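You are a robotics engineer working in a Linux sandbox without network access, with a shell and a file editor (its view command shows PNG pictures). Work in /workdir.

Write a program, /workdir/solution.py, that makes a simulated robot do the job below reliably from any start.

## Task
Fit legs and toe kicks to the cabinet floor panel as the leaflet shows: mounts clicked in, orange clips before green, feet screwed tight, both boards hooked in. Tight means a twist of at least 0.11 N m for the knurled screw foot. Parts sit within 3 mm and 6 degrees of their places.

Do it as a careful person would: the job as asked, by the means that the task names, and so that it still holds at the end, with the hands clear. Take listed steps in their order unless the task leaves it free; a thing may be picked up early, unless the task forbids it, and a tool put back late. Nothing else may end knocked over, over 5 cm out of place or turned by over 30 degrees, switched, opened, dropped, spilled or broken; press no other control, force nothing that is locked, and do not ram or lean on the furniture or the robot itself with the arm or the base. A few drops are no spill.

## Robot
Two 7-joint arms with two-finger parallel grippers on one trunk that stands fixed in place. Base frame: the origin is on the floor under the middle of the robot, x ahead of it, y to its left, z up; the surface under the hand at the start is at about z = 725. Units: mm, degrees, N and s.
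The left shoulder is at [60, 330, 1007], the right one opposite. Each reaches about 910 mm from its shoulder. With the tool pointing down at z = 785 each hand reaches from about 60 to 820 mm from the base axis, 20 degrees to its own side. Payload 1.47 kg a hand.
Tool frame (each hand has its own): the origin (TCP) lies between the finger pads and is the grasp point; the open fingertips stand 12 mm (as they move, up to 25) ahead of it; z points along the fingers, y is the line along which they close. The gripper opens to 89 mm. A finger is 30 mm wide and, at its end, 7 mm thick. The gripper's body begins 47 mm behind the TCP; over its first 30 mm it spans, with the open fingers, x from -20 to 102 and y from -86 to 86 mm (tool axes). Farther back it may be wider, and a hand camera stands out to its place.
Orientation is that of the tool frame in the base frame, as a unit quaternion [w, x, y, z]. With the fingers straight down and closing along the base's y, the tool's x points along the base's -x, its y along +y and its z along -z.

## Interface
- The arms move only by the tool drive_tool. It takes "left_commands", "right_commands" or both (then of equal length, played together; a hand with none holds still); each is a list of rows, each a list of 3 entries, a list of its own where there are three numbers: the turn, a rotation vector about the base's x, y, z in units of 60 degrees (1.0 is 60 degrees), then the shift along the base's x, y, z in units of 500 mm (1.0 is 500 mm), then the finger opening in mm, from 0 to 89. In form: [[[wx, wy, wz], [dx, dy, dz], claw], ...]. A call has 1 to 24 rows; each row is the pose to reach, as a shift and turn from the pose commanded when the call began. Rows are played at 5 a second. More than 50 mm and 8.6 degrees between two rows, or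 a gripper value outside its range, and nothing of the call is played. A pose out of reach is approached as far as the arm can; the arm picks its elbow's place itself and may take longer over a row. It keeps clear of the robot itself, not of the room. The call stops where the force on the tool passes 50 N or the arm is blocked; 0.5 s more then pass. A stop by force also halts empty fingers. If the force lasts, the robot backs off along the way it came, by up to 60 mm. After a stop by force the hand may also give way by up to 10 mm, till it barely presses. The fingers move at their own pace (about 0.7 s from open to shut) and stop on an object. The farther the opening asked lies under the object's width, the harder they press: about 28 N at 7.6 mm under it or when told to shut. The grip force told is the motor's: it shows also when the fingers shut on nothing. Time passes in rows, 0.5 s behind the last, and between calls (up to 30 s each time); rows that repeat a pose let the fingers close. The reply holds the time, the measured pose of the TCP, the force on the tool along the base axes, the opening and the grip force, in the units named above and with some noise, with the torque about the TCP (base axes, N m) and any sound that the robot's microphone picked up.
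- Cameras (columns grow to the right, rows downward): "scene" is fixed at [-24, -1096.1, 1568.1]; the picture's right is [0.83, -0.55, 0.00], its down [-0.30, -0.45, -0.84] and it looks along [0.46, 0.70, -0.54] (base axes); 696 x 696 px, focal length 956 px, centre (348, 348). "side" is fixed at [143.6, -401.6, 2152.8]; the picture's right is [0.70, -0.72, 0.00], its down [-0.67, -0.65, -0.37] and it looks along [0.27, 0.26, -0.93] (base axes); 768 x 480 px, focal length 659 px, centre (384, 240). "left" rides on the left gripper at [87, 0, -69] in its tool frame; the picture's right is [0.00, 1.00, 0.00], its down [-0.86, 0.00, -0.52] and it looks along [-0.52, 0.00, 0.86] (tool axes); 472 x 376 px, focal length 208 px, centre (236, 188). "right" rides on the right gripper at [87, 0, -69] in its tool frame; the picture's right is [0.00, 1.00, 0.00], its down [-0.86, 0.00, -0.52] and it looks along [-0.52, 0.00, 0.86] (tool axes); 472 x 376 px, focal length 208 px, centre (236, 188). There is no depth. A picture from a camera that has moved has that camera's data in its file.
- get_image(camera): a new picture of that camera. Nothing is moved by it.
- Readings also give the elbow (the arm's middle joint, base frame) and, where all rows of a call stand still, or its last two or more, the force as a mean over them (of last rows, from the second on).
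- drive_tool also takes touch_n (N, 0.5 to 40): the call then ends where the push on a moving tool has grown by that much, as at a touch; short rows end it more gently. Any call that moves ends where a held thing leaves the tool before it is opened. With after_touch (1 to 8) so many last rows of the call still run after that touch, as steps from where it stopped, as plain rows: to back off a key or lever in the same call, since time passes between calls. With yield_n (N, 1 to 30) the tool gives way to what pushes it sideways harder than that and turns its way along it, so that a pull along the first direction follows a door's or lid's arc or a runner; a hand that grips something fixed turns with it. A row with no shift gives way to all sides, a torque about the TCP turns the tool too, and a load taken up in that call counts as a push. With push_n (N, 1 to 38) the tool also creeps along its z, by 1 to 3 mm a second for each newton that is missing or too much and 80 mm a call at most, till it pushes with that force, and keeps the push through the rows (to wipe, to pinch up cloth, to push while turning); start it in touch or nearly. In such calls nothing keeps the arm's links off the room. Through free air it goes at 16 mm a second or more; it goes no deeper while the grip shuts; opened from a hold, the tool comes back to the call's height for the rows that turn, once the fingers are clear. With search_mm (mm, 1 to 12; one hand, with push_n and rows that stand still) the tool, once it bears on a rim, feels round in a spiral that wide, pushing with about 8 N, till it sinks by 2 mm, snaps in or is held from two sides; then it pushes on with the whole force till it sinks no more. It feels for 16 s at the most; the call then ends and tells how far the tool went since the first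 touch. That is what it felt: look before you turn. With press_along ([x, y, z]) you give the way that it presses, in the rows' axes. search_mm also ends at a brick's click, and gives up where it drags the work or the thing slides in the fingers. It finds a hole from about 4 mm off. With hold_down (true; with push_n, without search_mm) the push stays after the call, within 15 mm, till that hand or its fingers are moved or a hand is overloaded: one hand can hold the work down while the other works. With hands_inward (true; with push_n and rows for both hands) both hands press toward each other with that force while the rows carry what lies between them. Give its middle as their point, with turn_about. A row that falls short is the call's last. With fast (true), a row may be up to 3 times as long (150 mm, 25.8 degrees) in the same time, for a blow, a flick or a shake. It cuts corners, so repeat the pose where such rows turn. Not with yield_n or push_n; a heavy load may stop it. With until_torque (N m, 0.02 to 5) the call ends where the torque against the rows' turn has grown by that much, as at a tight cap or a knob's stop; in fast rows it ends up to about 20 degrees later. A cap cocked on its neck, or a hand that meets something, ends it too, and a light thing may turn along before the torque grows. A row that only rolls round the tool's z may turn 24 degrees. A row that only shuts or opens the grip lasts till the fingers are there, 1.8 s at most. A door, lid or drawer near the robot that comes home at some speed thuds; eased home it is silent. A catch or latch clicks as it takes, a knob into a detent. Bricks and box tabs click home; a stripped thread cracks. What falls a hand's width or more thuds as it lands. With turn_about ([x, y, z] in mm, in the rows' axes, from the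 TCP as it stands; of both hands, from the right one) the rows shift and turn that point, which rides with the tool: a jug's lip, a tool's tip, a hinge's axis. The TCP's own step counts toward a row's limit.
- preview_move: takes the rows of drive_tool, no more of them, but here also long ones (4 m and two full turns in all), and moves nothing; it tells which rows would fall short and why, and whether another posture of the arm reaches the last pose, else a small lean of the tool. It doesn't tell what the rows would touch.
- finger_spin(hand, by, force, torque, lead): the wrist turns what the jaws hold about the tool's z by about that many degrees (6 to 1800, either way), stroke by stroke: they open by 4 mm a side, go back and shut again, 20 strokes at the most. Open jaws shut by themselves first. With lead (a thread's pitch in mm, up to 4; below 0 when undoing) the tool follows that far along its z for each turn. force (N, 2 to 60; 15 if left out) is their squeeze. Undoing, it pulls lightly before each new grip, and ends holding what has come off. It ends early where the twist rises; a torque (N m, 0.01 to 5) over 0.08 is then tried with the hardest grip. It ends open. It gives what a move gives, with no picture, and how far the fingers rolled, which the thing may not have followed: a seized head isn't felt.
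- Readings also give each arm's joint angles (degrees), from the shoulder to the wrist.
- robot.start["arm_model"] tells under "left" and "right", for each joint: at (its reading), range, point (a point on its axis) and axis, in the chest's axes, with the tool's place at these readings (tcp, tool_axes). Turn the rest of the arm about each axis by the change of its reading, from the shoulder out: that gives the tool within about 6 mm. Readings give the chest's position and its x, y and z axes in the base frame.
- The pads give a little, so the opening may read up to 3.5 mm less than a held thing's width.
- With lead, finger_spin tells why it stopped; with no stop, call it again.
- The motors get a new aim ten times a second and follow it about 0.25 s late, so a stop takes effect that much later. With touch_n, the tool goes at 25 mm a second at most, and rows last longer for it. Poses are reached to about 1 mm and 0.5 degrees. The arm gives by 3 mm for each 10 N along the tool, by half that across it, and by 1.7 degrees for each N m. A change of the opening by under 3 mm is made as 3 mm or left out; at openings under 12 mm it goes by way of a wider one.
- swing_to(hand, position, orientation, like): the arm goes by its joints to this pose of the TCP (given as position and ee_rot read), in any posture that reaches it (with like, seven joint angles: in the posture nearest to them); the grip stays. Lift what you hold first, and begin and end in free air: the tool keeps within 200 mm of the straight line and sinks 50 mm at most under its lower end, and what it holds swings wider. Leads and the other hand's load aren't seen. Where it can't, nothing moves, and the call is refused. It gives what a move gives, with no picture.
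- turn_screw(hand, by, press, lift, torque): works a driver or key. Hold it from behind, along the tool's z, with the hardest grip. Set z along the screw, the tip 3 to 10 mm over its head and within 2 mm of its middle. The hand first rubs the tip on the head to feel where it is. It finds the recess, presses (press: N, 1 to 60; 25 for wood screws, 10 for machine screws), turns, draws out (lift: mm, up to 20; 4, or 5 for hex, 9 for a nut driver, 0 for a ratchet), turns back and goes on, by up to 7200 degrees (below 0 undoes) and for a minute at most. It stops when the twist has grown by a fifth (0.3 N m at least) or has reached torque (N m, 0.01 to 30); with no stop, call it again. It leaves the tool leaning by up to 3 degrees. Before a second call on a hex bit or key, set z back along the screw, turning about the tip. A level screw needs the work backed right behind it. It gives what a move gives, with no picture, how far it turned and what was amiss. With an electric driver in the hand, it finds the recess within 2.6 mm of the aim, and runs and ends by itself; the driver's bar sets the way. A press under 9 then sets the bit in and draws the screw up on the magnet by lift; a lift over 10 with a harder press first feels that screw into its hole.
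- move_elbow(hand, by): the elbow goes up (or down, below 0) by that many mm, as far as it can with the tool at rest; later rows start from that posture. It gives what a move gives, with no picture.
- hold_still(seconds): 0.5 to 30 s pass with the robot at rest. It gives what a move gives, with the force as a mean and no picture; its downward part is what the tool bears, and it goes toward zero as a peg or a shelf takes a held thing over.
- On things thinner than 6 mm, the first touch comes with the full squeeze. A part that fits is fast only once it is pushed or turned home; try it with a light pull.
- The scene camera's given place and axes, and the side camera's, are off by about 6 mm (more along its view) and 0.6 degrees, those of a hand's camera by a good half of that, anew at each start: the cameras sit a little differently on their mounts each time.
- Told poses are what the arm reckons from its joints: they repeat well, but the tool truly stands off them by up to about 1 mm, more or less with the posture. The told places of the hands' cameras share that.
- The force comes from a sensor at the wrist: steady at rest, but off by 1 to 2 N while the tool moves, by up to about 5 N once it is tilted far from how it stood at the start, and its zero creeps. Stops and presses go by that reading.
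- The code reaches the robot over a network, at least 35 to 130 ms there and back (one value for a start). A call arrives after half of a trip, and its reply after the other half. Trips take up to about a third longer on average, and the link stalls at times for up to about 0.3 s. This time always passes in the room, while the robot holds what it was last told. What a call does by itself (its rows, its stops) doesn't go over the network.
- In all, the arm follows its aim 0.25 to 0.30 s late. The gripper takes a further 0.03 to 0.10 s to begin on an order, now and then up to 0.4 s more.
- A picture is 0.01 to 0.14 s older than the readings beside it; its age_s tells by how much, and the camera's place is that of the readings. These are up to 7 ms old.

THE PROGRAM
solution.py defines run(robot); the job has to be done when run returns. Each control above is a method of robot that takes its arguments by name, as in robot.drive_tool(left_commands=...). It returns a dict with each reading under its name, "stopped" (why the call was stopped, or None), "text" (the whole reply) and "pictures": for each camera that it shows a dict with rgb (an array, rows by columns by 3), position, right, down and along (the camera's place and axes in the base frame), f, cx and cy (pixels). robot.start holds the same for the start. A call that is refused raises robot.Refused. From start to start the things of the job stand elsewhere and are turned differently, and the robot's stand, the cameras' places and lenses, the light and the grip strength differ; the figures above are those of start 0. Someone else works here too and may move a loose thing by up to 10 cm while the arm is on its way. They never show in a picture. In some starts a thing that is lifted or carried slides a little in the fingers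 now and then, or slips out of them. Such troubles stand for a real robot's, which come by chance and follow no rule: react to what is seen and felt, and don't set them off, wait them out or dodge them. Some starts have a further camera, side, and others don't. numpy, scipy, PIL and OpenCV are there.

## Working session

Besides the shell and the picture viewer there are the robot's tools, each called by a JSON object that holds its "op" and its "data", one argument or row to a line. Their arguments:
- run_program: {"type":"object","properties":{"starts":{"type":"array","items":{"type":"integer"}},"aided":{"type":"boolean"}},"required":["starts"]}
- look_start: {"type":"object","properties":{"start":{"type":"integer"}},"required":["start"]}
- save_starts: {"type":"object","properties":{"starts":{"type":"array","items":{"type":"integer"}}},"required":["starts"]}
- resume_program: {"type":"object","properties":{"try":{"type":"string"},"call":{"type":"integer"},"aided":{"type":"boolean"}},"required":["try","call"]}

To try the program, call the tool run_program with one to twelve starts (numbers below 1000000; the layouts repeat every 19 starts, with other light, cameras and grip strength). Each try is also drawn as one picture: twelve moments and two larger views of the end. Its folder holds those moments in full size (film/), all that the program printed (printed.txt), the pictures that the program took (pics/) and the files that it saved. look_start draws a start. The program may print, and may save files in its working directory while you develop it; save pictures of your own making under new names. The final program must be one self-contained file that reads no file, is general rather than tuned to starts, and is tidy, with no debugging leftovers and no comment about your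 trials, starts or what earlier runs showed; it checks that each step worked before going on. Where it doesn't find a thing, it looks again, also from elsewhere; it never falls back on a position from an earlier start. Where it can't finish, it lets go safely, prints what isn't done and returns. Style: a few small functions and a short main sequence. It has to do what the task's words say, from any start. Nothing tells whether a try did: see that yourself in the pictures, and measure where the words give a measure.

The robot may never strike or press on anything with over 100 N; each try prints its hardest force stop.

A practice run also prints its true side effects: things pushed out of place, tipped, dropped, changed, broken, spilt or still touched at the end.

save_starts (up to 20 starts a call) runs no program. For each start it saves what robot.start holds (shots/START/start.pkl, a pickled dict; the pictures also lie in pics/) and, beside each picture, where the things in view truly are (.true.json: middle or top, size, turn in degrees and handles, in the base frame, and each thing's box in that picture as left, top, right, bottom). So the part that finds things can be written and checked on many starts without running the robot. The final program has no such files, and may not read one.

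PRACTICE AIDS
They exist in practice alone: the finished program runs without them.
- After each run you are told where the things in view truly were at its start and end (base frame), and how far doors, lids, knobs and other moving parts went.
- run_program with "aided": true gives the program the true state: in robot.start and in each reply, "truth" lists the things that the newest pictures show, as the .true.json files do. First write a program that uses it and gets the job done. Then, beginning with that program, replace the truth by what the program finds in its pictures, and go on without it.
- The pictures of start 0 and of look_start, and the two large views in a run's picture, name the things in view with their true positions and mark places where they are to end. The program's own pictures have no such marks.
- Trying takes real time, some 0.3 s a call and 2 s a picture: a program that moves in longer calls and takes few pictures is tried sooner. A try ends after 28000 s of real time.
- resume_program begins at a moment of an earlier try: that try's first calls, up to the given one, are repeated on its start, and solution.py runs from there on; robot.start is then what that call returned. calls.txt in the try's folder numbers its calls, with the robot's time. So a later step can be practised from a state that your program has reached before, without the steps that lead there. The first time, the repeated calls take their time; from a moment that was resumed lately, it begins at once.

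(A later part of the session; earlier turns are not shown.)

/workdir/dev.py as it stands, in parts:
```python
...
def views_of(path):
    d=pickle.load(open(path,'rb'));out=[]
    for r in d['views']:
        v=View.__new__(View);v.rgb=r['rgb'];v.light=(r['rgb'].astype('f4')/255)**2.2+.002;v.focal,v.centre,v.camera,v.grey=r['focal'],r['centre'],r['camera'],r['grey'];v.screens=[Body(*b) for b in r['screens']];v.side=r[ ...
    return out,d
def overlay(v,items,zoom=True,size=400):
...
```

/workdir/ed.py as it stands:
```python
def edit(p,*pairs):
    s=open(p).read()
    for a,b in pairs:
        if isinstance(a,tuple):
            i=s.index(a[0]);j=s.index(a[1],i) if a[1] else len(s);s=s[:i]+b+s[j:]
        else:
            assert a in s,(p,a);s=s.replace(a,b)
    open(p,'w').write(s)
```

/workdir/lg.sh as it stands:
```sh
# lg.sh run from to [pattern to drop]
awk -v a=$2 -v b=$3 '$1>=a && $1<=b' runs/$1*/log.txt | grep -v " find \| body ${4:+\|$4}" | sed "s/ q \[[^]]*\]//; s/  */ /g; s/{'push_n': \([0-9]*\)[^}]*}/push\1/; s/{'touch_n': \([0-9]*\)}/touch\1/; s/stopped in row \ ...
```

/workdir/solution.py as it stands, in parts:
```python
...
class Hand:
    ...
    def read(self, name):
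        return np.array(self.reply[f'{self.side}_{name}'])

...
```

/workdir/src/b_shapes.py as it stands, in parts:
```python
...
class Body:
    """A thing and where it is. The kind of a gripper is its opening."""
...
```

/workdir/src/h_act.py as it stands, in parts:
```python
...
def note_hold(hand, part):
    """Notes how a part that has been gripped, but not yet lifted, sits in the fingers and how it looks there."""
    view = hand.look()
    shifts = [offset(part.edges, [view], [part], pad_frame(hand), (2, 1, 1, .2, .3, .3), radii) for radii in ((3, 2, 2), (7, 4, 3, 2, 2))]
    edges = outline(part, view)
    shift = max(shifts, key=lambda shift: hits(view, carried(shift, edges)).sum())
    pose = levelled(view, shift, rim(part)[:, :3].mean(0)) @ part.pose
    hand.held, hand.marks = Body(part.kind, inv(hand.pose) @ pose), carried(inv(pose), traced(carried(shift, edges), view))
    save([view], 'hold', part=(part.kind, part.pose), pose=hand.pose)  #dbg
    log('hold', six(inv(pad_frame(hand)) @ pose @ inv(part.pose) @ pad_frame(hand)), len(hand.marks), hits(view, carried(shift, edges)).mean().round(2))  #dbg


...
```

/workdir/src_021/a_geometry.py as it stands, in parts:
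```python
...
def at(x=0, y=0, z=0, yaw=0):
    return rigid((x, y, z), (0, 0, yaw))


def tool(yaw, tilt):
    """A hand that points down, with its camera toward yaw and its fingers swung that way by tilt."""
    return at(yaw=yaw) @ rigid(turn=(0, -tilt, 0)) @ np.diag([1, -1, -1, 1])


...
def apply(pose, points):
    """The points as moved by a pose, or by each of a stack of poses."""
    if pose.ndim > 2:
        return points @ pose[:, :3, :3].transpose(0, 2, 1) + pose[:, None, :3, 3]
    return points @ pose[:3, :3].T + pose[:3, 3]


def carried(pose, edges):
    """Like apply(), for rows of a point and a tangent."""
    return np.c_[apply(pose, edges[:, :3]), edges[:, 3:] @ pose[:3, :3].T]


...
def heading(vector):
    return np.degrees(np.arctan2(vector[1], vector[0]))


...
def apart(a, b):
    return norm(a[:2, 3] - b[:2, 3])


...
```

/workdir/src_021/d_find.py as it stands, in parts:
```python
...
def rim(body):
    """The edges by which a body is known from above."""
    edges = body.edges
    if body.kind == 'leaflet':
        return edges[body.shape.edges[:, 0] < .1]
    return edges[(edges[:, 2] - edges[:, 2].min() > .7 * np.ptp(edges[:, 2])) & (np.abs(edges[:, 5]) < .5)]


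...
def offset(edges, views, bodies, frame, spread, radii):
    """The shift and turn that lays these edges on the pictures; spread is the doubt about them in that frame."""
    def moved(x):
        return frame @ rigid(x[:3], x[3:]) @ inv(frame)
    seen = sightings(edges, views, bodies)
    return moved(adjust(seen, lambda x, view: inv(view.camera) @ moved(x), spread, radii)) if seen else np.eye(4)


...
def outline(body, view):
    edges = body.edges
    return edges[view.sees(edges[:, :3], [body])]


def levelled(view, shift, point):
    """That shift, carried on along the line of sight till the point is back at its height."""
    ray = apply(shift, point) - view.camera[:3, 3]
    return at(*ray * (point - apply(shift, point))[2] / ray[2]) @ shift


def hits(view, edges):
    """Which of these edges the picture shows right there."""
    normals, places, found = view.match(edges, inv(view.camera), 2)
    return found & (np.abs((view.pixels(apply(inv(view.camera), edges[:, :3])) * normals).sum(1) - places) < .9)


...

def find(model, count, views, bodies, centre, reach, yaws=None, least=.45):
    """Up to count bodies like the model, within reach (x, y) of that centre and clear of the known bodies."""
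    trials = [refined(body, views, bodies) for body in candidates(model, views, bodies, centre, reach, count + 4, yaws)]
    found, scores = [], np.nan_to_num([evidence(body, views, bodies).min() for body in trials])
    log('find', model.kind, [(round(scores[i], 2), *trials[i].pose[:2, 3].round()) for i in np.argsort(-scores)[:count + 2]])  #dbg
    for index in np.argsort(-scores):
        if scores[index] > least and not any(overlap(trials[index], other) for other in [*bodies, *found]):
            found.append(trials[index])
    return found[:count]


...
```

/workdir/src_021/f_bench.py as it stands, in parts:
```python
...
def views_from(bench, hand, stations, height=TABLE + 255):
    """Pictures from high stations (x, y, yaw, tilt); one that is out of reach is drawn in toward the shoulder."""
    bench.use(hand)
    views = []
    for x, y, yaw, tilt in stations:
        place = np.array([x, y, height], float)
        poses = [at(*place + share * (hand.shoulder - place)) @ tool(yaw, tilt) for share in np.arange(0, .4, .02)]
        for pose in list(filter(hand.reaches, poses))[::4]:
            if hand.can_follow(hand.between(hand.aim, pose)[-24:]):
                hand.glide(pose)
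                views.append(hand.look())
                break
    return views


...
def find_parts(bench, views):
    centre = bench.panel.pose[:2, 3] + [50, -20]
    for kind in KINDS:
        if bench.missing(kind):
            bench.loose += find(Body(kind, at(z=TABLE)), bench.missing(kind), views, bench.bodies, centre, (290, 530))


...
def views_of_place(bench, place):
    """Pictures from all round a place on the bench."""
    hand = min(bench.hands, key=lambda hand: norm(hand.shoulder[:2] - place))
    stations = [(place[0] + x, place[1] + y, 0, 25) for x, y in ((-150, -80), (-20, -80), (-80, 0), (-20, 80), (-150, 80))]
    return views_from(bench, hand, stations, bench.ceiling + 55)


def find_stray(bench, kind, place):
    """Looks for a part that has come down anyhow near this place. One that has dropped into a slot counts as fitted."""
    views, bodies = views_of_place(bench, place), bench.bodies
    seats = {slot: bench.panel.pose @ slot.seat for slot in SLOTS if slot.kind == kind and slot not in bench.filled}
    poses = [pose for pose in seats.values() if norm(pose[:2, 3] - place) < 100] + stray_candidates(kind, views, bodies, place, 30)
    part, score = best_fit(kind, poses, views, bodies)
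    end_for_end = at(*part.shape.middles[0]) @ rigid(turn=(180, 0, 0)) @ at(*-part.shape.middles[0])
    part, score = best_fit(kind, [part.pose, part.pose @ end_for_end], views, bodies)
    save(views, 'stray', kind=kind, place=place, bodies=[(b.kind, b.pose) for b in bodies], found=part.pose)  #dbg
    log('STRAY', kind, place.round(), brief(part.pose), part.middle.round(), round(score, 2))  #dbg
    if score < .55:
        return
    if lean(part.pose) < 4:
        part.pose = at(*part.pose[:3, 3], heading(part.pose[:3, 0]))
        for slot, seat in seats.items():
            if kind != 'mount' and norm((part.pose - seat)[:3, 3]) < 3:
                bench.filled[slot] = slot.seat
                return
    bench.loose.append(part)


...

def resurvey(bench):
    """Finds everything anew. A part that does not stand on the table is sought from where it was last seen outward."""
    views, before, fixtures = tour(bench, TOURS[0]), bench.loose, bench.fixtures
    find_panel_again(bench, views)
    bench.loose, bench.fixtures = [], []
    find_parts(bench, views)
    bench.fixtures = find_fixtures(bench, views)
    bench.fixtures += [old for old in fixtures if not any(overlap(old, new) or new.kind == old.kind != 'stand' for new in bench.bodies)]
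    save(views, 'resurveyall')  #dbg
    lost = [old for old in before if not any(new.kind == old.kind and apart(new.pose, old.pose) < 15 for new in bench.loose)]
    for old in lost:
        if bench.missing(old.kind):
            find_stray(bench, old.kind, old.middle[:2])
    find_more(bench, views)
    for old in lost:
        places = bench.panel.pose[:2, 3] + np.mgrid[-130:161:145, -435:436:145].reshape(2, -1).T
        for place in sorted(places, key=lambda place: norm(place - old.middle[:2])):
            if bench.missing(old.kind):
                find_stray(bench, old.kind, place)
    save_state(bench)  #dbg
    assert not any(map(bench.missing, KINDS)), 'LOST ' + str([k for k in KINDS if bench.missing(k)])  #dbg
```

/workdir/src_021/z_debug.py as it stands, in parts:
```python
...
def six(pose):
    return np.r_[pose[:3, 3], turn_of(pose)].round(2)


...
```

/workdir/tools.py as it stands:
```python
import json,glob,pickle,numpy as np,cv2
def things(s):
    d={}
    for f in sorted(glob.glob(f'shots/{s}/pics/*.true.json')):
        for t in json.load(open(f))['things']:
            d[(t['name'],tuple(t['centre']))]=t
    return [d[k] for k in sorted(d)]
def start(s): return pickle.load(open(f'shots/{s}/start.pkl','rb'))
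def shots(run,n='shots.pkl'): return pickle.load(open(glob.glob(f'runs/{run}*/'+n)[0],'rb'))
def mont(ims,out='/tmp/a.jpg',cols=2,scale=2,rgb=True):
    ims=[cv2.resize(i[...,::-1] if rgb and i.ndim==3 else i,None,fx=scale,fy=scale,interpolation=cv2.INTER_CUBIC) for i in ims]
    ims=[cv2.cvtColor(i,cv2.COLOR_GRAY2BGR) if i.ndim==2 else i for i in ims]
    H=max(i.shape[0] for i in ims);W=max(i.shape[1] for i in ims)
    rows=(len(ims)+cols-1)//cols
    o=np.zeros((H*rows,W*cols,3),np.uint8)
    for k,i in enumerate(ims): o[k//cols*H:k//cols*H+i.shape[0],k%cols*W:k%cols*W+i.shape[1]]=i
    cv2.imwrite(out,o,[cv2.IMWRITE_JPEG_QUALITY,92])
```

```bash
cd /workdir && python3 - <<'E'
from ed import edit
edit('src/d_find.py',("yaws=None, least=.45)","yaws=None, least=.5)"))
edit('src/f_bench.py',
('''one that is out of reach is drawn in toward the shoulder."""''','''one that is out of reach is shifted toward the shoulder, or from it."""'''),
('''        place = np.array([x, y, height], float)
        poses = [at(*place + share * (hand.shoulder - place)) @ tool(yaw, tilt) for share in np.arange(0, .4, .02)]
''','''        inward = hand.shoulder[:2] - [x, y]
        poses = [at(*share * inward + [x, y], height) @ tool(yaw, tilt) for share in sorted(np.arange(-20, 20) / 50, key=abs)]
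'''),
('''    bench.loose, bench.fixtures = [], []
    find_parts(bench, views)
''','''    bench.loose, bench.fixtures = [], []
    find_parts(bench, views)
    bench.loose = [new for new in bench.loose if any(alike(new, old, 130) for old in before)]
'''),
('''if not any(new.kind == old.kind and apart(new.pose, old.pose) < 15 for new in bench.loose)]''','''if not any(alike(new, old, 15) for new in bench.loose)]'''),
('''def resurvey(bench):''','''def alike(a, b, distance):
    return a.kind == b.kind and apart(a.pose, b.pose) < distance


def resurvey(bench):'''))
E
for s in 93 95 96 97 98 99 100 101 102 103; do echo "== $s"; awk '/MOVE 1[67]/{p=1} p' runs/021_start$s/log.txt | grep "MOVE\|hold\|SLID\|host\|PECK\|CENTRE\|AFTER\|MISHAP" | cut -c13-140 | sed 's/  */ /g'; done
```

```text
== 93
MOVE 16 long board [547.8 423. 725.1 174.8 0. ] left 0 12 0 3.1
hold [-1.01 0.8 0. -0.09 -0.07 0.02] 49 0.92
host [ 0.02 0.03 0. 0. 0. -0.04]
PECK long board 0 IN 0.1 [-1.29 0.31 -0.04 -0.19 0.2 ] left 0
host [0.23 0.19 0. 0. 0. 0.14]
CENTRE 0.59 0.58
AFTER long board [ 0.12 0.25 0. 0. 0. -0.11] [0.97 0.41 1.99]
MOVE 17 short board [ 581. -531.4 723.7 -8.5 0. ] right 0 12 0 0.0
hold [ 2.17 -1.07 0.01 0.1 0.06 0.03] 56 0.85
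host [-0.05 0.15 0. 0. 0. 0.2 ]
PECK short board 0 IN -1.4 [ 1.16 0.04 -0.09 0.07 -0.22] right 0
host [ 0.37 -0.39 0. 0. 0. 0.44]
CENTRE 0.49 0.02
AFTER short board [ 2.38 -0.54 0. 0. 0. 0.3 ] [0.96 0.6 1.99]
== 95
MOVE 16 long board [582.7 331.9 728.3 179.5 0. ] left 0 12 0 1.0
hold [-0.68 -0.54 -0. 0.03 0.07 -0.14] 53 0.94
host [-0.33 -0.01 0. 0. 0. -0.15]
PECK long board 0 IN -0.1 [-0.74 0.26 0.11 -0.16 -0.03] left 0
SLID [-0.06 0.05 -2.16 0. -0.45 0. ]
host [-0.2 -0.16 0. 0. 0. -0.2 ]
CENTRE -0.34 1.71
AFTER long board [-1.41 -0.14 0. 0. 0. 0.11] [0.96 0.6 1.95]
MOVE 17 short board [ 639. -423.8 727.5 -1.3 0. ] right 0 12 0 0.0
hold [1.65 0.92 0. 0.01 0.06 0.02] 60 0.9
host [-0.09 0.15 0. 0. 0. 0.04]
PECK short board 0 IN -1.8 [ 1.2 -0.51 0.03 0.1 0.26] right 0
host [ 0.29 -0.46 0. 0. 0. 0.2 ]
CENTRE 0.82 -0.07
AFTER short board [-0.22 0.3 0. 0. 0. -0.41] [0.96 0.4 1.93]
== 96
MOVE 16 long board [558.4 129.5 724.6 -4.8 0. ] left 0 12 0 0.1
hold [-0.77 0.09 0. 0.08 -0.13 0.01] 50 0.9
host [0.15 0.1 0. 0. 0. 0.25]
PECK long board 0 IN -0.3 [ 0.56 -0.09 -0.22 -0.03 -0.24] left 0
host [-0.52 -0.01 0. 0. 0. 0.33]
CENTRE 0.09 -0.27
AFTER long board [-1.1 0.02 0. 0. 0. 0.46] [0.96 0.6 1.65]
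MOVE 17 short board [ 609.7 -521.1 728.3 -1.2 0. ] right 0 12 0 0.0
hold [ 0.07 -0.41 0. 0.07 -0.06 -0.06] 59 0.85
host [-0.27 -0.12 0. 0. 0. 0.05]
PECK short board 0 IN -0.6 [ 1.2 0.59 0.17 0.2 -0.01] right 0
host [-0.26 -0.14 0. 0. 0. -0.09]
CENTRE -1.4 0.31
AFTER short board [-1.44 -0.32 0. 0. 0. 0.05] [0.97 0.53 1.69]
== 97
MOVE 16 long board [691.2 334.5 730.6 176.9 0. ] left 0 12 0 0.9
hold [-1.25 1.8 0. -0.09 -0.13 -0.04] 58 0.9
host [-0.16 0.07 0. 0. 0. -0.2 ]
PECK long board 0 IN 1.8 [-0.31 0.51 0.12 -0.13 0.13] left 0
host [-0.24 -0.3 0. 0. 0. -0.26]
CENTRE 0.18 0.85
AFTER long board [ 1.16 0.42 0. 0. 0. -0.22] [0.97 0.8 1.93]
MOVE 17 short board [ 705.2 -428.3 728.4 0.5 0. ] right 0 12 0 0.0
hold [ 0.68 -1.11 0. 0.11 -0.07 0.03] 58 0.88
host [-0.21 0.1 0. 0. 0. 0.09]
PECK short board 0 IN -0.7 [ 0.82 -0.13 0.01 0.22 -0.12] right 0
host [ 0.14 -0.12 0. 0. 0. 0.09]
CENTRE 1.2 -0.17
AFTER short board [ 1.38 -0.13 0. 0. 0. 0.15] [0.96 0.67 1.93]
== 98
MOVE 16 long board [ 609.3 148.2 724.8 -179.6 0. ] left -10 12 0 2.5
hold [-0.63 -0.07 0. -0.09 -0.11 -0.12] 56 0.89
host [ 0.02 0.19 0. 0. 0. -0.07]
PECK long board 0 out 7.2 [-0.39 -0.29 0.19 0.05 0.14] left -10
SLID [-0.08 0.13 -4.37 -0. -2.01 -0. ]
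host [ 0.2 -0.1 0. 0. 0. -0.07]
PECK long board 1 IN 2.4 [-0.15 -0.18 0.06 -0.41 0.04] left -10
SLID [-0.23 0.01 -2. 0. 0.06 -0. ]
host [ 0.07 -0.05 0. 0. 0. -0.02]
CENTRE -0.41 -0.05
AFTER long board [-1.06 -0.37 0. 0. 0. -0.1 ] [0.97 0.65 1.73]
MOVE 17 short board [ 555.5 -489.4 728.8 0.8 0. ] right 0 12 0 0.0
hold [-0.28 0.69 -0. 0.01 -0.11 0.03] 50 0.88
host [-0.23 0.08 0. 0. 0. 0.05]
PECK short board 0 IN 0.1 [ 1.36 -0.54 -0.08 0.06 0.32] right 0
host [-0.4 -0.02 0. 0. 0. -0.11]
CENTRE 0.02 -0.3
AFTER short board [-0.43 0.38 0. 0. 0. -0.26] [0.96 0.47 1.76]
== 99
MOVE 16 long board [ 560.5 337.4 723.2 -166.7 0. ] left -10 12 0 2.4
hold [-0.04 -1.11 0. -0.04 -0.18 -0.17] 57 0.83
host [-0.01 0.11 0. 0. 0. -0.18]
PECK long board 0 IN -1.7 [-0.13 -0.1 0.21 -0.08 0.04] left -10
host [ 0.14 -0.02 0. 0. 0. -0.06]
CENTRE -0.45 0.9
AFTER long board [-2.25 -0.82 0. 0. 0. -0.31] [0.97 0.47 1.95]
MOVE 17 short board [ 480.5 -543.9 725.1 164.5 0. ] right 0 12 None 5.4
hold [-1.22 -0.56 0. -0.04 -0.1 -0.03] 55 0.93
MOVE 17 short board [ 679.1 -495.6 725. 90. 0. ] right 0 12 0 0.7
hold [0.4 0.02 0. 0.04 0.03 0.04] 57 0.95
host [ 0.07 -0.06 0. 0. 0. 0.22]
PECK short board 0 IN 0.3 [ 0.77 -0.35 -0.1 -0.14 -0.08] right 0
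host [-0.19 0.02 0. 0. 0. -0.11]
CENTRE 0.34 0.31
AFTER short board [-0.78 -0.09 0. 0. 0. 0.13] [0.97 0.71 1.97]
== 100
MOVE 16 long board [590.2 334.3 729.1 180. 0. ] left 0 12 0 1.0
hold [-0.58 -0.19 0. -0.04 -0.07 0.05] 51 0.94
host [ 0.02 -0.06 0. 0. 0. 0.02]
PECK long board 0 IN 0.1 [-0.05 0.04 0.08 -0.19 -0.25] left 0
SLID [-0.06 0.07 1.36 -0. 0.67 0. ]
host [ 0.35 -0.04 0. 0. 0. 0.04]
CENTRE 0.39 -0.42
AFTER long board [-0.04 0.3 0. 0. 0. 0.2 ] [0.97 0.71 1.86]
MOVE 17 short board [ 593.8 -496.8 726.1 -2.1 0. ] right 0 12 0 0.0
hold [-1.82 0.12 0. 0.1 -0.15 -0.13] 61 0.95
host [-0.06 0.25 0. 0. 0. 0.07]
PECK short board 0 IN 0.9 [ 0.45 -0.46 -0.17 0.04 -0.14] right 0
host [-0.18 -0.14 0. 0. 0. -0.15]
CENTRE -0.7 -0.63
AFTER short board [-2.34 0.36 0. 0. 0. 0.14] [0.97 0.6 1.83]
== 101
MOVE 16 long board [ 558.5 330.8 728.4 -165.8 0. ] left -10 12 0 2.4
hold [-0.02 0.05 0. -0.05 -0.02 0.06] 70 0.9
host [-0.02 -0.05 0. 0. 0. -0.05]
PECK long board 0 IN -0.3 [ 0.06 0.69 -0.17 -0.07 0.03] left -10
SLID [-0.01 0.15 -1.13 -0. -0.92 -0. ]
host [ 0.15 -0.08 0. 0. 0. -0.1 ]
CENTRE 0.07 -0.29
AFTER long board [-0.45 0.35 0. 0. 0. -0.01] [0.97 0.57 1.98]
MOVE 17 short board [ 593.5 -492.8 728.5 3.1 0. ] right 0 12 0 0.0
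hold [-1. 0.27 0. 0.09 -0.1 -0.09] 61 0.9
host [ 0.01 -0.1 0. 0. 0. 0.05]
PECK short board 0 IN -0.3 [ 0.53 -0.41 -0.05 0.18 0.16] right 0
host [-0.44 -0.04 0. 0. 0. -0.25]
CENTRE -0.58 -0.42
AFTER short board [-0.34 -0.39 0. 0. 0. -0.01] [0.97 0.59 1.98]
== 102
MOVE 16 long board [ 711.4 341. 728.8 -173.5 0. ] left 0 12 0 1.0
hold [ 0.1 0.53 0. -0.05 0.07 -0.05] 56 0.91
host [ 0.17 0.13 0. 0. 0. -0.11]
PECK long board 0 IN 0.1 [-0.49 0.13 -0.13 -0.03 -0.16] left 0
host [-0.26 -0.08 0. 0. 0. -0.2 ]
CENTRE -1.02 1.97
AFTER long board [-0.56 -0.43 0. 0. 0. 0.19] [0.97 0.73 1.67]
MOVE 17 short board [ 536.2 -505.3 724.5 -24.7 0. ] right 0 12 0 0.0
hold [ 0.28 0.1 0. 0.03 -0. -0.13] 58 0.92
host [-0.05 0.16 0. 0. 0. 0.23]
PECK short board 0 IN -0.5 [ 0.9 -0.01 0.01 0.02 -0.06] right 0
host [-0.11 -0.03 0. 0. 0. 0.03]
CENTRE -0.35 -0.39
AFTER short board [-0.17 -0.3 0. 0. 0. 0.1 ] [0.97 0.6 1.76]
== 103
MOVE 16 long board [551.2 372.7 728.8 174.7 0. ] left 0 12 0 1.1
hold [-0.26 0.16 0. -0.09 -0.07 -0.12] 57 0.93
host [-0.31 -0.09 0. 0. 0. -0.14]
PECK long board 0 IN 0.2 [-0.23 0.72 -0.07 -0.25 -0.21] left 0
host [0.05 0.12 0. 0. 0. 0.02]
CENTRE 0.25 0.37
AFTER long board [-0.31 -0.04 0. 0. 0. 0.21] [0.97 0.67 1.98]
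MOVE 17 short board [ 653.5 -519.7 724.5 22.6 0. ] right 0 12 0 0.1
hold [ 0.18 0.18 0. 0.07 -0.01 -0.17] 59 0.88
SLID [ 0.23 -0.18 -4.78 -0. -0.43 -0. ]
host [ 0.25 -0.04 0. 0. 0. 0.06]
PECK short board 0 IN -0.0 [ 0.65 -0.09 -0.22 0.01 0.01] right 0
host [-0.03 0.1 0. 0. 0. -0.08]
CENTRE -1.0 -0.35
AFTER short board [-0.05 -0.18 0. 0. 0. 0.1 ] [0.96 0.8 1.99]
```

```bash
cd /workdir && cat > s11.py <<'E'
from dev import *
ims=[]
for s in (93,95,100):
  fs=[f for f in sorted(glob.glob(f'runs/021_start{s}/hold*.pkl')) if 'board' in pickle.load(open(f,'rb'))['part'][0]]
  for f in fs[-2:]:
    V,d=views_of(f);v=V[0];b=Body(*d['part']);e=outline(b,v)
    ims.append(overlay(v,[(e,(255,0,0)),(e[hits(v,e)],(0,255,0))],zoom=False,size=500))
mont(ims,cols=3,scale=1)
E
python3 s11.py
```

```text
(no output)
```

View /tmp/a.jpg

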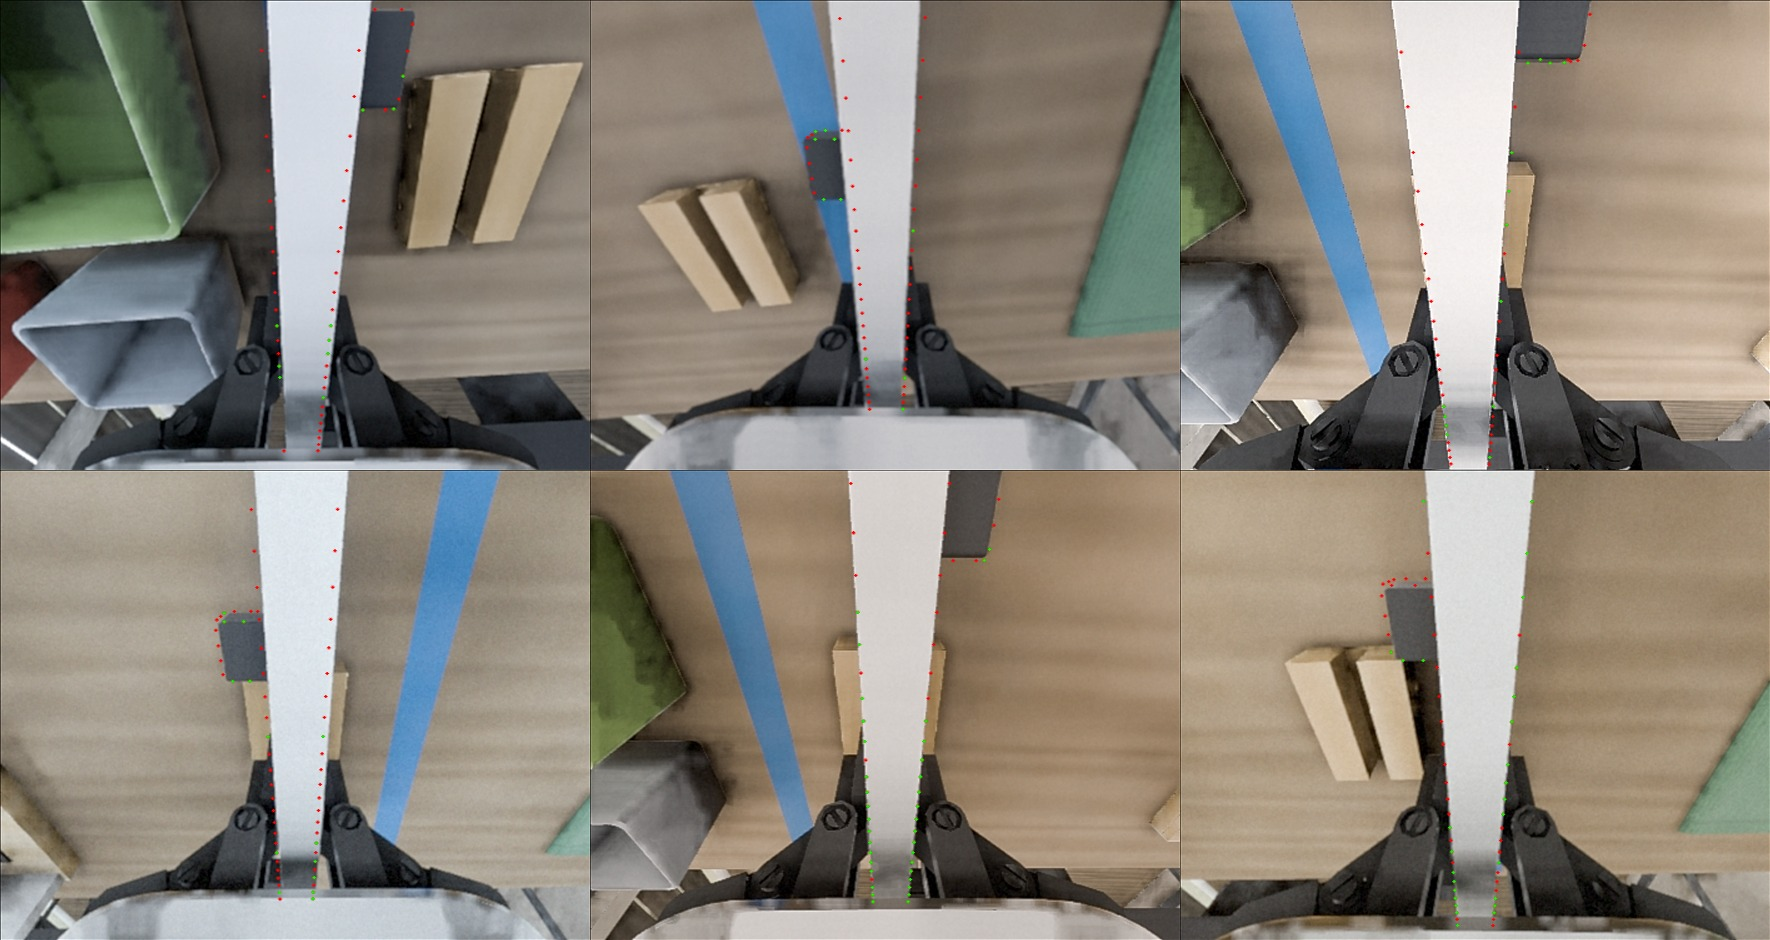

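```bash
cd /workdir && cat > s12.py <<'E'
from dev import *
err={93:3,95:3.5,96:-.5,97:1,98:-.2,99:-.5,100:-2.5,101:-1,102:1,103:.5}
for kind in 'short board','long board':
 for s in err:
    f=[f for f in sorted(glob.glob(f'runs/021_start{s}/hold*.pkl')) if kind==pickle.load(open(f,'rb'))['part'][0]][-1]
    V,d=views_of(f);view=V[0];part=Body(*d['part']);fr=at(*apply(d['pose'],np.array([0,0,12])),heading(d['pose'][:3,1])-90);e=outline(part,view)
    out=[]
    for spread in (2,1,1,.2,.3,.3),(2,1,2,.2,.3,.3):
        shifts=[offset(part.edges,[view],[part],fr,spread,radii) for radii in ((3,2,2),(7,4,3,2,2))]
        sh=max(shifts,key=lambda s:hits(view,carried(s,e)).sum());out.append(sh)
    old=levelled(view,out[0],rim(part)[:,:3].mean(0))
    own=lambda m:six(inv(part.pose)@m@part.pose)[:3]
    print(kind,s,'old',own(old),'true x ~',round(own(old)[0]+err[s]-.3,1) if kind[0]=='s' else '','new',own(out[0]),own(out[1]),'z',(out[0]@part.pose)[2,3].round(1),(out[1]@part.pose)[2,3].round(1),hits(view,carried(out[0],e)).mean().round(2))
E
python3 s12.py
```

```text
short board 93 old [-2.11  0.96  0.01] true x ~ 0.6 new [0.2  0.85 1.33] [0.11 0.85 1.55] z 725.0 725.2 0.85
short board 95 old [-1.58 -0.93  0.01] true x ~ 1.6 new [-0.31 -0.95  0.69] [-0.32 -0.95  0.78] z 728.2 728.2 0.9
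short board 96 old [-0.12  0.34  0.  ] true x ~ -0.9 new [-0.09  0.33  0.02] [-0.08  0.33  0.03] z 728.3 728.3 0.85
short board 97 old [-0.75  1.    0.  ] true x ~ -0.0 new [-0.53  0.99  0.12] [-0.54  0.99  0.14] z 728.5 728.5 0.88
short board 98 old [ 0.17 -0.7  -0.  ] true x ~ -0.3 new [-0.03 -0.7  -0.1 ] [-0.03 -0.69 -0.12] z 728.7 728.7 0.88
short board 99 old [-0.38 -0.07  0.  ] true x ~ -1.2 new [-1.32 -0.01 -0.52] [-1.29  0.   -0.6 ] z 724.5 724.4 0.95
short board 100 old [ 1.67 -0.23  0.01] true x ~ -1.1 new [-1.02 -0.14 -1.38] [-0.96 -0.13 -1.52] z 724.7 724.6 0.95
short board 101 old [ 0.91 -0.37  0.  ] true x ~ -0.4 new [ 0.17 -0.32 -0.33] [ 0.18 -0.31 -0.37] z 728.2 728.1 0.9
short board 102 old [-0.29 -0.13  0.  ] true x ~ 0.4 new [ 0.16 -0.15  0.22] [ 0.15 -0.15  0.24] z 724.7 724.7 0.92
short board 103 old [-0.19 -0.25  0.  ] true x ~ 0.0 new [-0.19 -0.25  0.  ] [-0.19 -0.25  0.  ] z 724.5 724.5 0.88
long board 93 old [-0.94  0.71 -0.  ] true x ~  new [ 0.13  0.77 -0.54] [ 0.1   0.78 -0.61] z 724.6 724.5 0.92
long board 95 old [-0.75 -0.51  0.  ] true x ~  new [-0.23 -0.51 -0.24] [-0.24 -0.51 -0.26] z 728.1 728.1 0.94
long board 96 old [ 0.64 -0.17  0.  ] true x ~  new [-0.46 -0.16 -0.53] [-0.43 -0.17 -0.59] z 724.1 724.0 0.9
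long board 97 old [-1.12  1.71  0.02] true x ~  new [ 0.44  1.8  -0.8 ] [ 0.39  1.8  -0.91] z 729.8 729.7 0.9
long board 98 old [-0.52 -0.17  0.  ] true x ~  new [ 0.02 -0.16 -0.15] [ 0.02 -0.16 -0.15] z 724.7 724.7 0.89
long board 99 old [ 0.16 -1.16  0.  ] true x ~  new [-0.37 -1.17  0.17] [-0.35 -1.16  0.19] z 723.4 723.4 0.83
long board 100 old [-0.51 -0.23  0.  ] true x ~  new [-0.41 -0.23 -0.05] [-0.42 -0.23 -0.05] z 729.0 729.0 0.94
long board 101 old [-0.   -0.01  0.  ] true x ~  new [-0.15 -0.01  0.05] [-0.15 -0.01  0.05] z 728.5 728.5 0.9
long board 102 old [0.03 0.48 0.  ] true x ~  new [ 0.36  0.48 -0.16] [ 0.35  0.49 -0.16] z 728.6 728.6 0.91
long board 103 old [-0.18  0.07  0.  ] true x ~  new [ 0.12  0.07 -0.14] [ 0.11  0.07 -0.16] z 728.7 728.7 0.93
```

```bash
cd /workdir && python3 - <<'E'
from ed import edit
edit('src/h_act.py',("    pose = levelled(view, shift, rim(part)[:, :3].mean(0)) @ part.pose\n","    pose = (shift if 'board' in part.kind else levelled(view, shift, rim(part)[:, :3].mean(0))) @ part.pose\n"))
E
sh lg.sh 021_start98 156 240 'around' | head -70; grep -h "MISHAP" runs/021*/log.txt
```

```text
 156 241.6 . l 5 [659.3 -10.7 874.2] F [-0.3 0.7 -0.3] T [-0.09 -0.01 -0.01] o 50.0 
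 158 242.7 panel [0.04 -0.36 0.22 -0.02 0.06 -0.26] 183 0.99
 158 242.7 AFTER mount [-0.1 -0.07 0. 0. 0. -0.26] [0.59 0.94 1.42]
 159 242.7 MOVE 3 long board [583.6 290.4 728.7 -178.6 0.] left 0 12 None 4.4
 160 245.9 . l 1 [659.7 -10.4 876.9] F [0.4 0.4 0.2] T [-0.06 0.05 -0.01] o 22.0 
 161 249.6 . l 8 [583.3 289.8 876.8] F [0. 0.1 0.5] T [-0.03 0.01 0.] o 22.0 
 164 252.0 . l 1 [583.5 290.3 877.] F [0.2 0.4 0.3] T [-0.06 0.03 0.] o 22.0 
 165 252.8 . l 1 touch5 [583.5 290.4 877.] F [0.2 0.3 0.3] T [-0.05 0.04 0.] o 22.0 
 168 255.2 . l 1 [583.5 290.3 877.] F [0.1 0.5 0.4] T [-0.07 0.02 0.] o 22.0 
 169 259.0 . l 16 touch5 [583.8 290.6 798.1] F [0.2 0.4 0.6] T [-0.06 0.02 0.] o 22.0 
 170 260.1 . l 1 [583.7 290.6 798.2] F [0.2 0.4 0.7] T [-0.05 0.03 0.01] o 11.9 
 170 260.1 picked [0.23 -0.47 0.49 -0.11 -0. -0.06]
 172 261.4 hold [-0.18 -0.21 0. -0.06 -0.05 -0.06] 41 0.93
 173 264.8 . l 2 [583.2 290.6 826.4] F [0.3 0.4 -2.3] T [-0.07 0.04 0.] o 11.9 
 173 264.8 route 297.0 [10] [[583, 290, 102], [610, 267, 126], [625, 226, 170], [625, 191, 176], [616, 165, 165], [607, 147, 146], [604, 137, 135], [6
 174 266.1 . l 3 [616.1 255. 864.8] F [0.3 0.3 -2.1] T [-0.05 0.05 0.] o 11.9 
 176 267.2 slide [-0. 0. 0.] 0.87 0.87 
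 177 269.8 . l 11 [599.1 120.8 841.6] F [0.2 0.5 -0.1] T [-0.08 0.02 0.] o 0.0 STOP9: the held thing left the tool; 
 177 269.8 MISHAP a long board slipped out of the fingers
 179 272.0 . l 1 [599.1 120.8 841.7] F [0.1 0.4 0.3] T [-0.07 0.02 0.] o 10.1 
 180 272.9 . l 0 swing [599.1 120.6 846.] F [0.2 0.5 0.3] T [-0.07 0.03 0.01] o 10.1 
 181 274.4 . l 4 [599.2 121.1 919.4] F [0.3 0.2 0.5] T [-0.02 0.05 0.] o 10.1 
 183 276.6 . l 7 [398.8 299.3 979.4] F [-0.7 1.2 -0.3] T [-0.18 -0.12 -0.03] o 10.1 
 187 280.4 . l 4 [529.1 299.5 979.9] F [-0.1 0.9 0.1] T [-0.14 -0.02 -0.04] o 10.1 
 191 283.2 . l 4 [659.5 298.8 979.8] F [0. 1. -0.3] T [-0.16 -0.06 -0.08] o 10.1 
 195 287.3 . l 6 [660.3 49.8 980.3] F [-0.8 1.7 -0.4] T [-0.23 -0.14 -0.11] o 10.1 
 199 291.0 . l 4 [529.5 48.4 979.9] F [-0.3 1. -0.1] T [-0.16 -0.06 -0.05] o 10.1 
 203 293.9 . l 4 [398.9 48.8 978.9] F [-0.2 0.8 -0.2] T [-0.13 -0.04 -0.02] o 10.1 
 206 297.5 . l 0 swing [450.4 462.7 999.4] F [-0.5 0.8 0.2] T [-0.12 -0.08 -0.01] o 10.1 
 208 298.7 . r 2 [399.4 -500.2 979.7] F [0. 0.5 0.6] T [-0.06 0.03 -0.03] o 50.0 
 212 302.4 . r 4 [529. -501.9 979.9] F [0. 0.3 0.] T [-0.03 -0.01 -0.02] o 50.0 
 216 305.4 . r 4 [660.3 -500.5 980.1] F [0.2 0.5 -0.1] T [-0.05 0.01 -0.03] o 50.0 
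 220 309.5 . r 6 [659.6 -251.7 979.9] F [0.2 0.5 0.2] T [-0.06 0.03 -0.04] o 50.0 
 224 312.4 . r 4 [528.9 -252.3 979.] F [0.3 0.3 -0.1] T [-0.04 0.03 -0.01] o 50.0 
 228 316.1 . r 4 [400.4 -249.9 981.5] F [0.3 0.3 0.3] T [-0.02 0.04 -0.01] o 50.0 
 231 349.8 . r 0 swing [449.9 -461. 1000.] F [0.1 0.5 0.2] T [-0.05 0.03 0.] o 50.0 
 232 349.8 MOVE 3 mount [521.2 367.4 725. 16.9 0.] left 20 40 270 4.9
 233 355.8 . l 15 [521.9 364.1 879.5] F [0.8 0.5 0.7] T [-0.11 0.11 0.06] o 50.0 
 236 358.2 . l 1 [521.6 363.2 879.3] F [0.9 0.4 0.6] T [-0.11 0.11 0.06] o 50.0 
 237 362.1 . l 16 touch5 [521.8 363.5 801.6] F [0.9 0.4 0.6] T [-0.08 0.11 0.06] o 50.0 
 240 364.5 . l 1 [521.9 363.4 801.8] F [1. 0.5 0.6] T [-0.11 0.13 0.07] o 50.0 
 224  314.4 MISHAP the leg does not show in its seat
 326  460.2 MISHAP the panel has been moved
 271  394.8 MISHAP a leg slipped out of the fingers
 177  269.8 MISHAP a long board slipped out of the fingers
```

```bash
cd /workdir && grep "PECK leg [2-9] IN" runs/02[01]*/log.txt | cut -c1-120; for f in $(grep -l "PECK leg [4-9] IN" runs/02[01]*/log.txt); do n=$(grep -n "PECK leg [4-9] IN" $f | head -1 | cut -d: -f1); echo $f; head -$n $f | tac | sed '/MOVE/q' | tac | grep "MOVE\|hold\|SLID\|host\|PECK\|picked" | cut -c1-130; done; grep -h "slipped" runs/01[3-9]*/log.txt runs/02*/log.txt | grep MISHAP | cut -c13- | sort | uniq -c; ls -d runs/01[3-9]* runs/02* | wc -l
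```

```text
runs/020_start88/log.txt: 337  522.0 PECK leg 9 IN -3.3 [-0.93 -0.29 -0.1  -0.28  0.09] left 10
runs/020_start92/log.txt: 432  644.6 PECK leg 2 IN 0.0 [-0.65 -0.17  0.23 -0.04  0.1 ] left -10
runs/021_start102/log.txt: 267  379.0 PECK leg 3 IN 0.4 [-0.63  0.53  0.12 -0.1  -0.  ] left 0
runs/021_start95/log.txt: 257  366.8 PECK leg 3 IN 0.2 [-0.54  0.48 -0.12 -0.04 -0.26] left 0
runs/021_start97/log.txt: 361  519.1 PECK leg 2 IN 4.6 [ 0.5  -0.2  -0.09  0.36  0.14] left 40
runs/021_start97/log.txt: 430  605.5 PECK leg 4 IN 0.6 [-1.22  0.38  0.21 -0.16 -0.  ] left 0
runs/021_start98/log.txt: 407  609.5 PECK leg 5 IN 0.0 [-0.77 -0.73 -0.05 -0.47 -0.15] left 40
runs/020_start88/log.txt
 264  425.9 MOVE 5 leg [619.5 248.4 725.   66.3   0. ] left 10 30 270 1.1
 274  442.9 picked [ 0.18  0.06 -0.17 -0.26 -0.01 -0.39]
 276  444.1 hold [ 0.5  -0.12 -0.   -0.11 -0.02  0.04] 73
 280  449.3 SLID [-0.26  0.12  0.05 -0.   -0.64 -0.  ]
 283  455.2 SLID [ 2.1  -0.02 -6.85  0.    3.42  0.  ]
 287  461.7 SLID [ 2.08 -0.02  0.67 -0.   -3.96 -0.  ]
 290  466.8 host [0.13 0.06 0.   0.   0.   0.03]
 292  471.0 PECK leg 0 out 15.7 [ 1.36  0.07  0.08 -0.09  0.09] left 10
 295  473.2 host [0.28 0.1  0.   0.   0.   0.16]
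 297  476.6 PECK leg 1 out 16.1 [ 0.89 -1.04  0.31 -0.09  0.08] left 10
 300  478.8 host [0.12 0.03 0.   0.   0.   0.02]
 302  482.2 PECK leg 2 out 15.5 [ 0.79 -0.19 -0.01  0.12 -0.04] left 10
 305  484.4 host [0.2  0.06 0.   0.   0.   0.05]
 307  487.8 PECK leg 3 out 15.7 [ 0.78 -0.13 -0.02  0.1  -0.17] left 10
 310  489.9 host [ 0.19  0.09  0.    0.    0.   -0.  ]
 312  493.4 PECK leg 4 out 15.9 [ 0.86 -0.66  0.17 -0.11  0.38] left 10
 315  495.5 host [0.01 0.05 0.   0.   0.   0.02]
 317  498.9 PECK leg 5 out 15.6 [ 0.03  0.42 -0.06  0.19 -0.21] left 10
 320  501.1 host [0.35 0.02 0.   0.   0.   0.09]
 322  504.4 PECK leg 6 out 15.7 [ 0.05 -0.09  0.3  -0.09 -0.16] left 10
 325  506.6 host [ 0.13  0.06  0.    0.    0.   -0.02]
 327  510.1 PECK leg 7 out 15.6 [ 0.57 -0.06 -0.05  0.08  0.26] left 10
 330  512.3 host [0.23 0.09 0.   0.   0.   0.07]
 332  515.7 PECK leg 8 out 16.0 [-0.31  0.01  0.16 -0.06 -0.17] left 10
 335  517.9 SLID [-1.87 -0.   -0.87  0.    4.01  0.  ]
 335  517.9 host [0.12 0.1  0.   0.   0.   0.02]
 337  522.0 PECK leg 9 IN -3.3 [-0.93 -0.29 -0.1  -0.28  0.09] left 10
runs/021_start97/log.txt
 389  553.3 MOVE 7 leg [726.2 210.4 725.   45.    0. ] left 0 30 90 0.1
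 399  569.0 picked [ 0.19 -0.48  0.07  0.04  0.11  0.15]
 401  570.0 hold [ 2.07  1.71 -0.    0.03 -0.1  -0.03] 106 0.77
 408  578.8 host [-0.11 -0.29  0.    0.    0.    0.12]
 410  582.4 PECK leg 0 out 22.5 [ 0.58  1.05 -0.05  0.3   0.12] left 0
 413  584.4 host [-0.06 -0.24  0.    0.    0.   -0.02]
 415  587.7 PECK leg 1 out 22.2 [ 0.54  0.35 -0.16 -0.15  0.06] left 0
 418  589.8 host [-0.05 -0.11  0.    0.    0.   -0.04]
 420  593.1 PECK leg 2 out 22.3 [ 0.25 -0.54 -0.11  0.19 -0.38] left 0
 423  595.1 host [-0.07 -0.14  0.    0.    0.   -0.  ]
 425  598.5 PECK leg 3 out 22.4 [ 0.52  0.15  0.04 -0.02  0.16] left 0
 428  600.6 host [-0.11 -0.3   0.    0.    0.   -0.09]
 430  605.5 PECK leg 4 IN 0.6 [-1.22  0.38  0.21 -0.16 -0.  ] left 0
runs/021_start98/log.txt
 355  538.1 MOVE 7 leg [887.3 193.  725.   69.9   0. ] left 40 30 90 7.4
 365  555.1 picked [-0.69 -0.31  0.49  0.05 -0.08 -0.01]
 367  556.3 hold [ 0.83 -0.09  0.01  0.02 -1.03 -0.06] 101 0.88
 380  575.2 host [-0.04  0.07  0.    0.    0.   -0.2 ]
 382  579.1 PECK leg 0 out 21.8 [ 0.59  0.45 -0.21  0.24  0.15] left 40
 385  581.3 host [-0.12 -0.11  0.    0.    0.   -0.18]
 387  584.7 PECK leg 1 out 21.9 [ 0.19  0.27  0.32 -0.04 -0.2 ] left 40
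 390  586.9 host [-0.06 -0.07  0.    0.    0.   -0.21]
 392  590.4 PECK leg 2 out 19.8 [-0.84 -0.41 -0.16 -0.47 -0.07] left 40
 395  592.7 host [ 0.06  0.08  0.    0.    0.   -0.09]
 397  596.0 PECK leg 3 out 21.5 [ 0.73  1.13  0.03  0.65 -0.35] left 40
 400  598.2 host [-0.01  0.13  0.    0.    0.    0.09]
 402  601.6 PECK leg 4 out 21.7 [ 0.65  0.51  0.21  0.18 -0.06] left 40
 405  604.6 host [-0.01  0.12  0.    0.    0.   -0.02]
 407  609.5 PECK leg 5 IN 0.0 [-0.77 -0.73 -0.05 -0.47 -0.15] left 40
      1 MISHAP a leg slipped out of the fingers
      1 MISHAP a long board slipped out of the fingers
58
```

```bash
cd /workdir && python3 - <<'E'
from ed import edit
edit('src/f_bench.py',
('''    views, bodies = views_of_place(bench, place), bench.bodies
''','''    views, bodies = views_of_place(bench, place), bench.bodies
    if not views:
        return
'''))
E
cat build.py; python3 build.py final; wc solution.py; awk 'length>125{print FILENAME": "FNR": "length}' solution.py | wc -l;  awk 'length>120' solution.py | wc -l; python3 -m pyflakes solution.py 2>&1 | head; python3 - <<'E'
import ast,collections,re
s=open('/workdir/solution.py').read();t=ast.parse(s)
words=collections.Counter(re.findall(r'\w+',s))
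for n in ast.walk(t):
    if isinstance(n,(ast.FunctionDef,ast.ClassDef)) and words[n.name]<2: print('unused',n.name)
    if isinstance(n,ast.FunctionDef):
        st={x.id for x in ast.walk(n) if isinstance(x,ast.Name) and isinstance(x.ctx,ast.Store)}|{a.arg for a in n.args.args}
        ld={x.id for x in ast.walk(n) if isinstance(x,ast.Name) and isinstance(x.ctx,ast.Load)}
        if st-ld-{'_','self'}: print(n.name,st-ld)
print(sorted(((n.end_lineno-n.lineno+1,n.name) for n in ast.walk(t) if isinstance(n,ast.FunctionDef)))[-10:])
E
```

```text
import glob,sys,re
# build.py [extra.py | final]
arg=sys.argv[1] if len(sys.argv)>1 else None
parts=[open(f).read() for f in sorted(glob.glob('/workdir/src/*.py')) if not(arg=='final' and 'debug' in f)]
s=''.join(parts)
if arg=='final': s=''.join(l for l in s.splitlines(True) if not l.rstrip().endswith('#dbg'))
else:
    if arg: s+='\n\n'+open(arg).read()
    s+='\n\nmain = run\n\n\ndef run(robot):\n    debug_run(robot, main)\n'
compile(s,'solution.py','exec')
open('/workdir/solution.py','w').write(s);print(len(s.splitlines()),'lines')
1504 lines
 1504  9178 71879 solution.py
34
56
python3.13: No module named pyflakes
[(18, 'calibrate'), (18, 'pick'), (18, 'sink'), (19, 'find_stray'), (19, 'resurvey'), (21, 'tighten'), (24, 'fill'), (24, 'stray_candidates'), (27, 'candidates'), (32, 'route')]
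```

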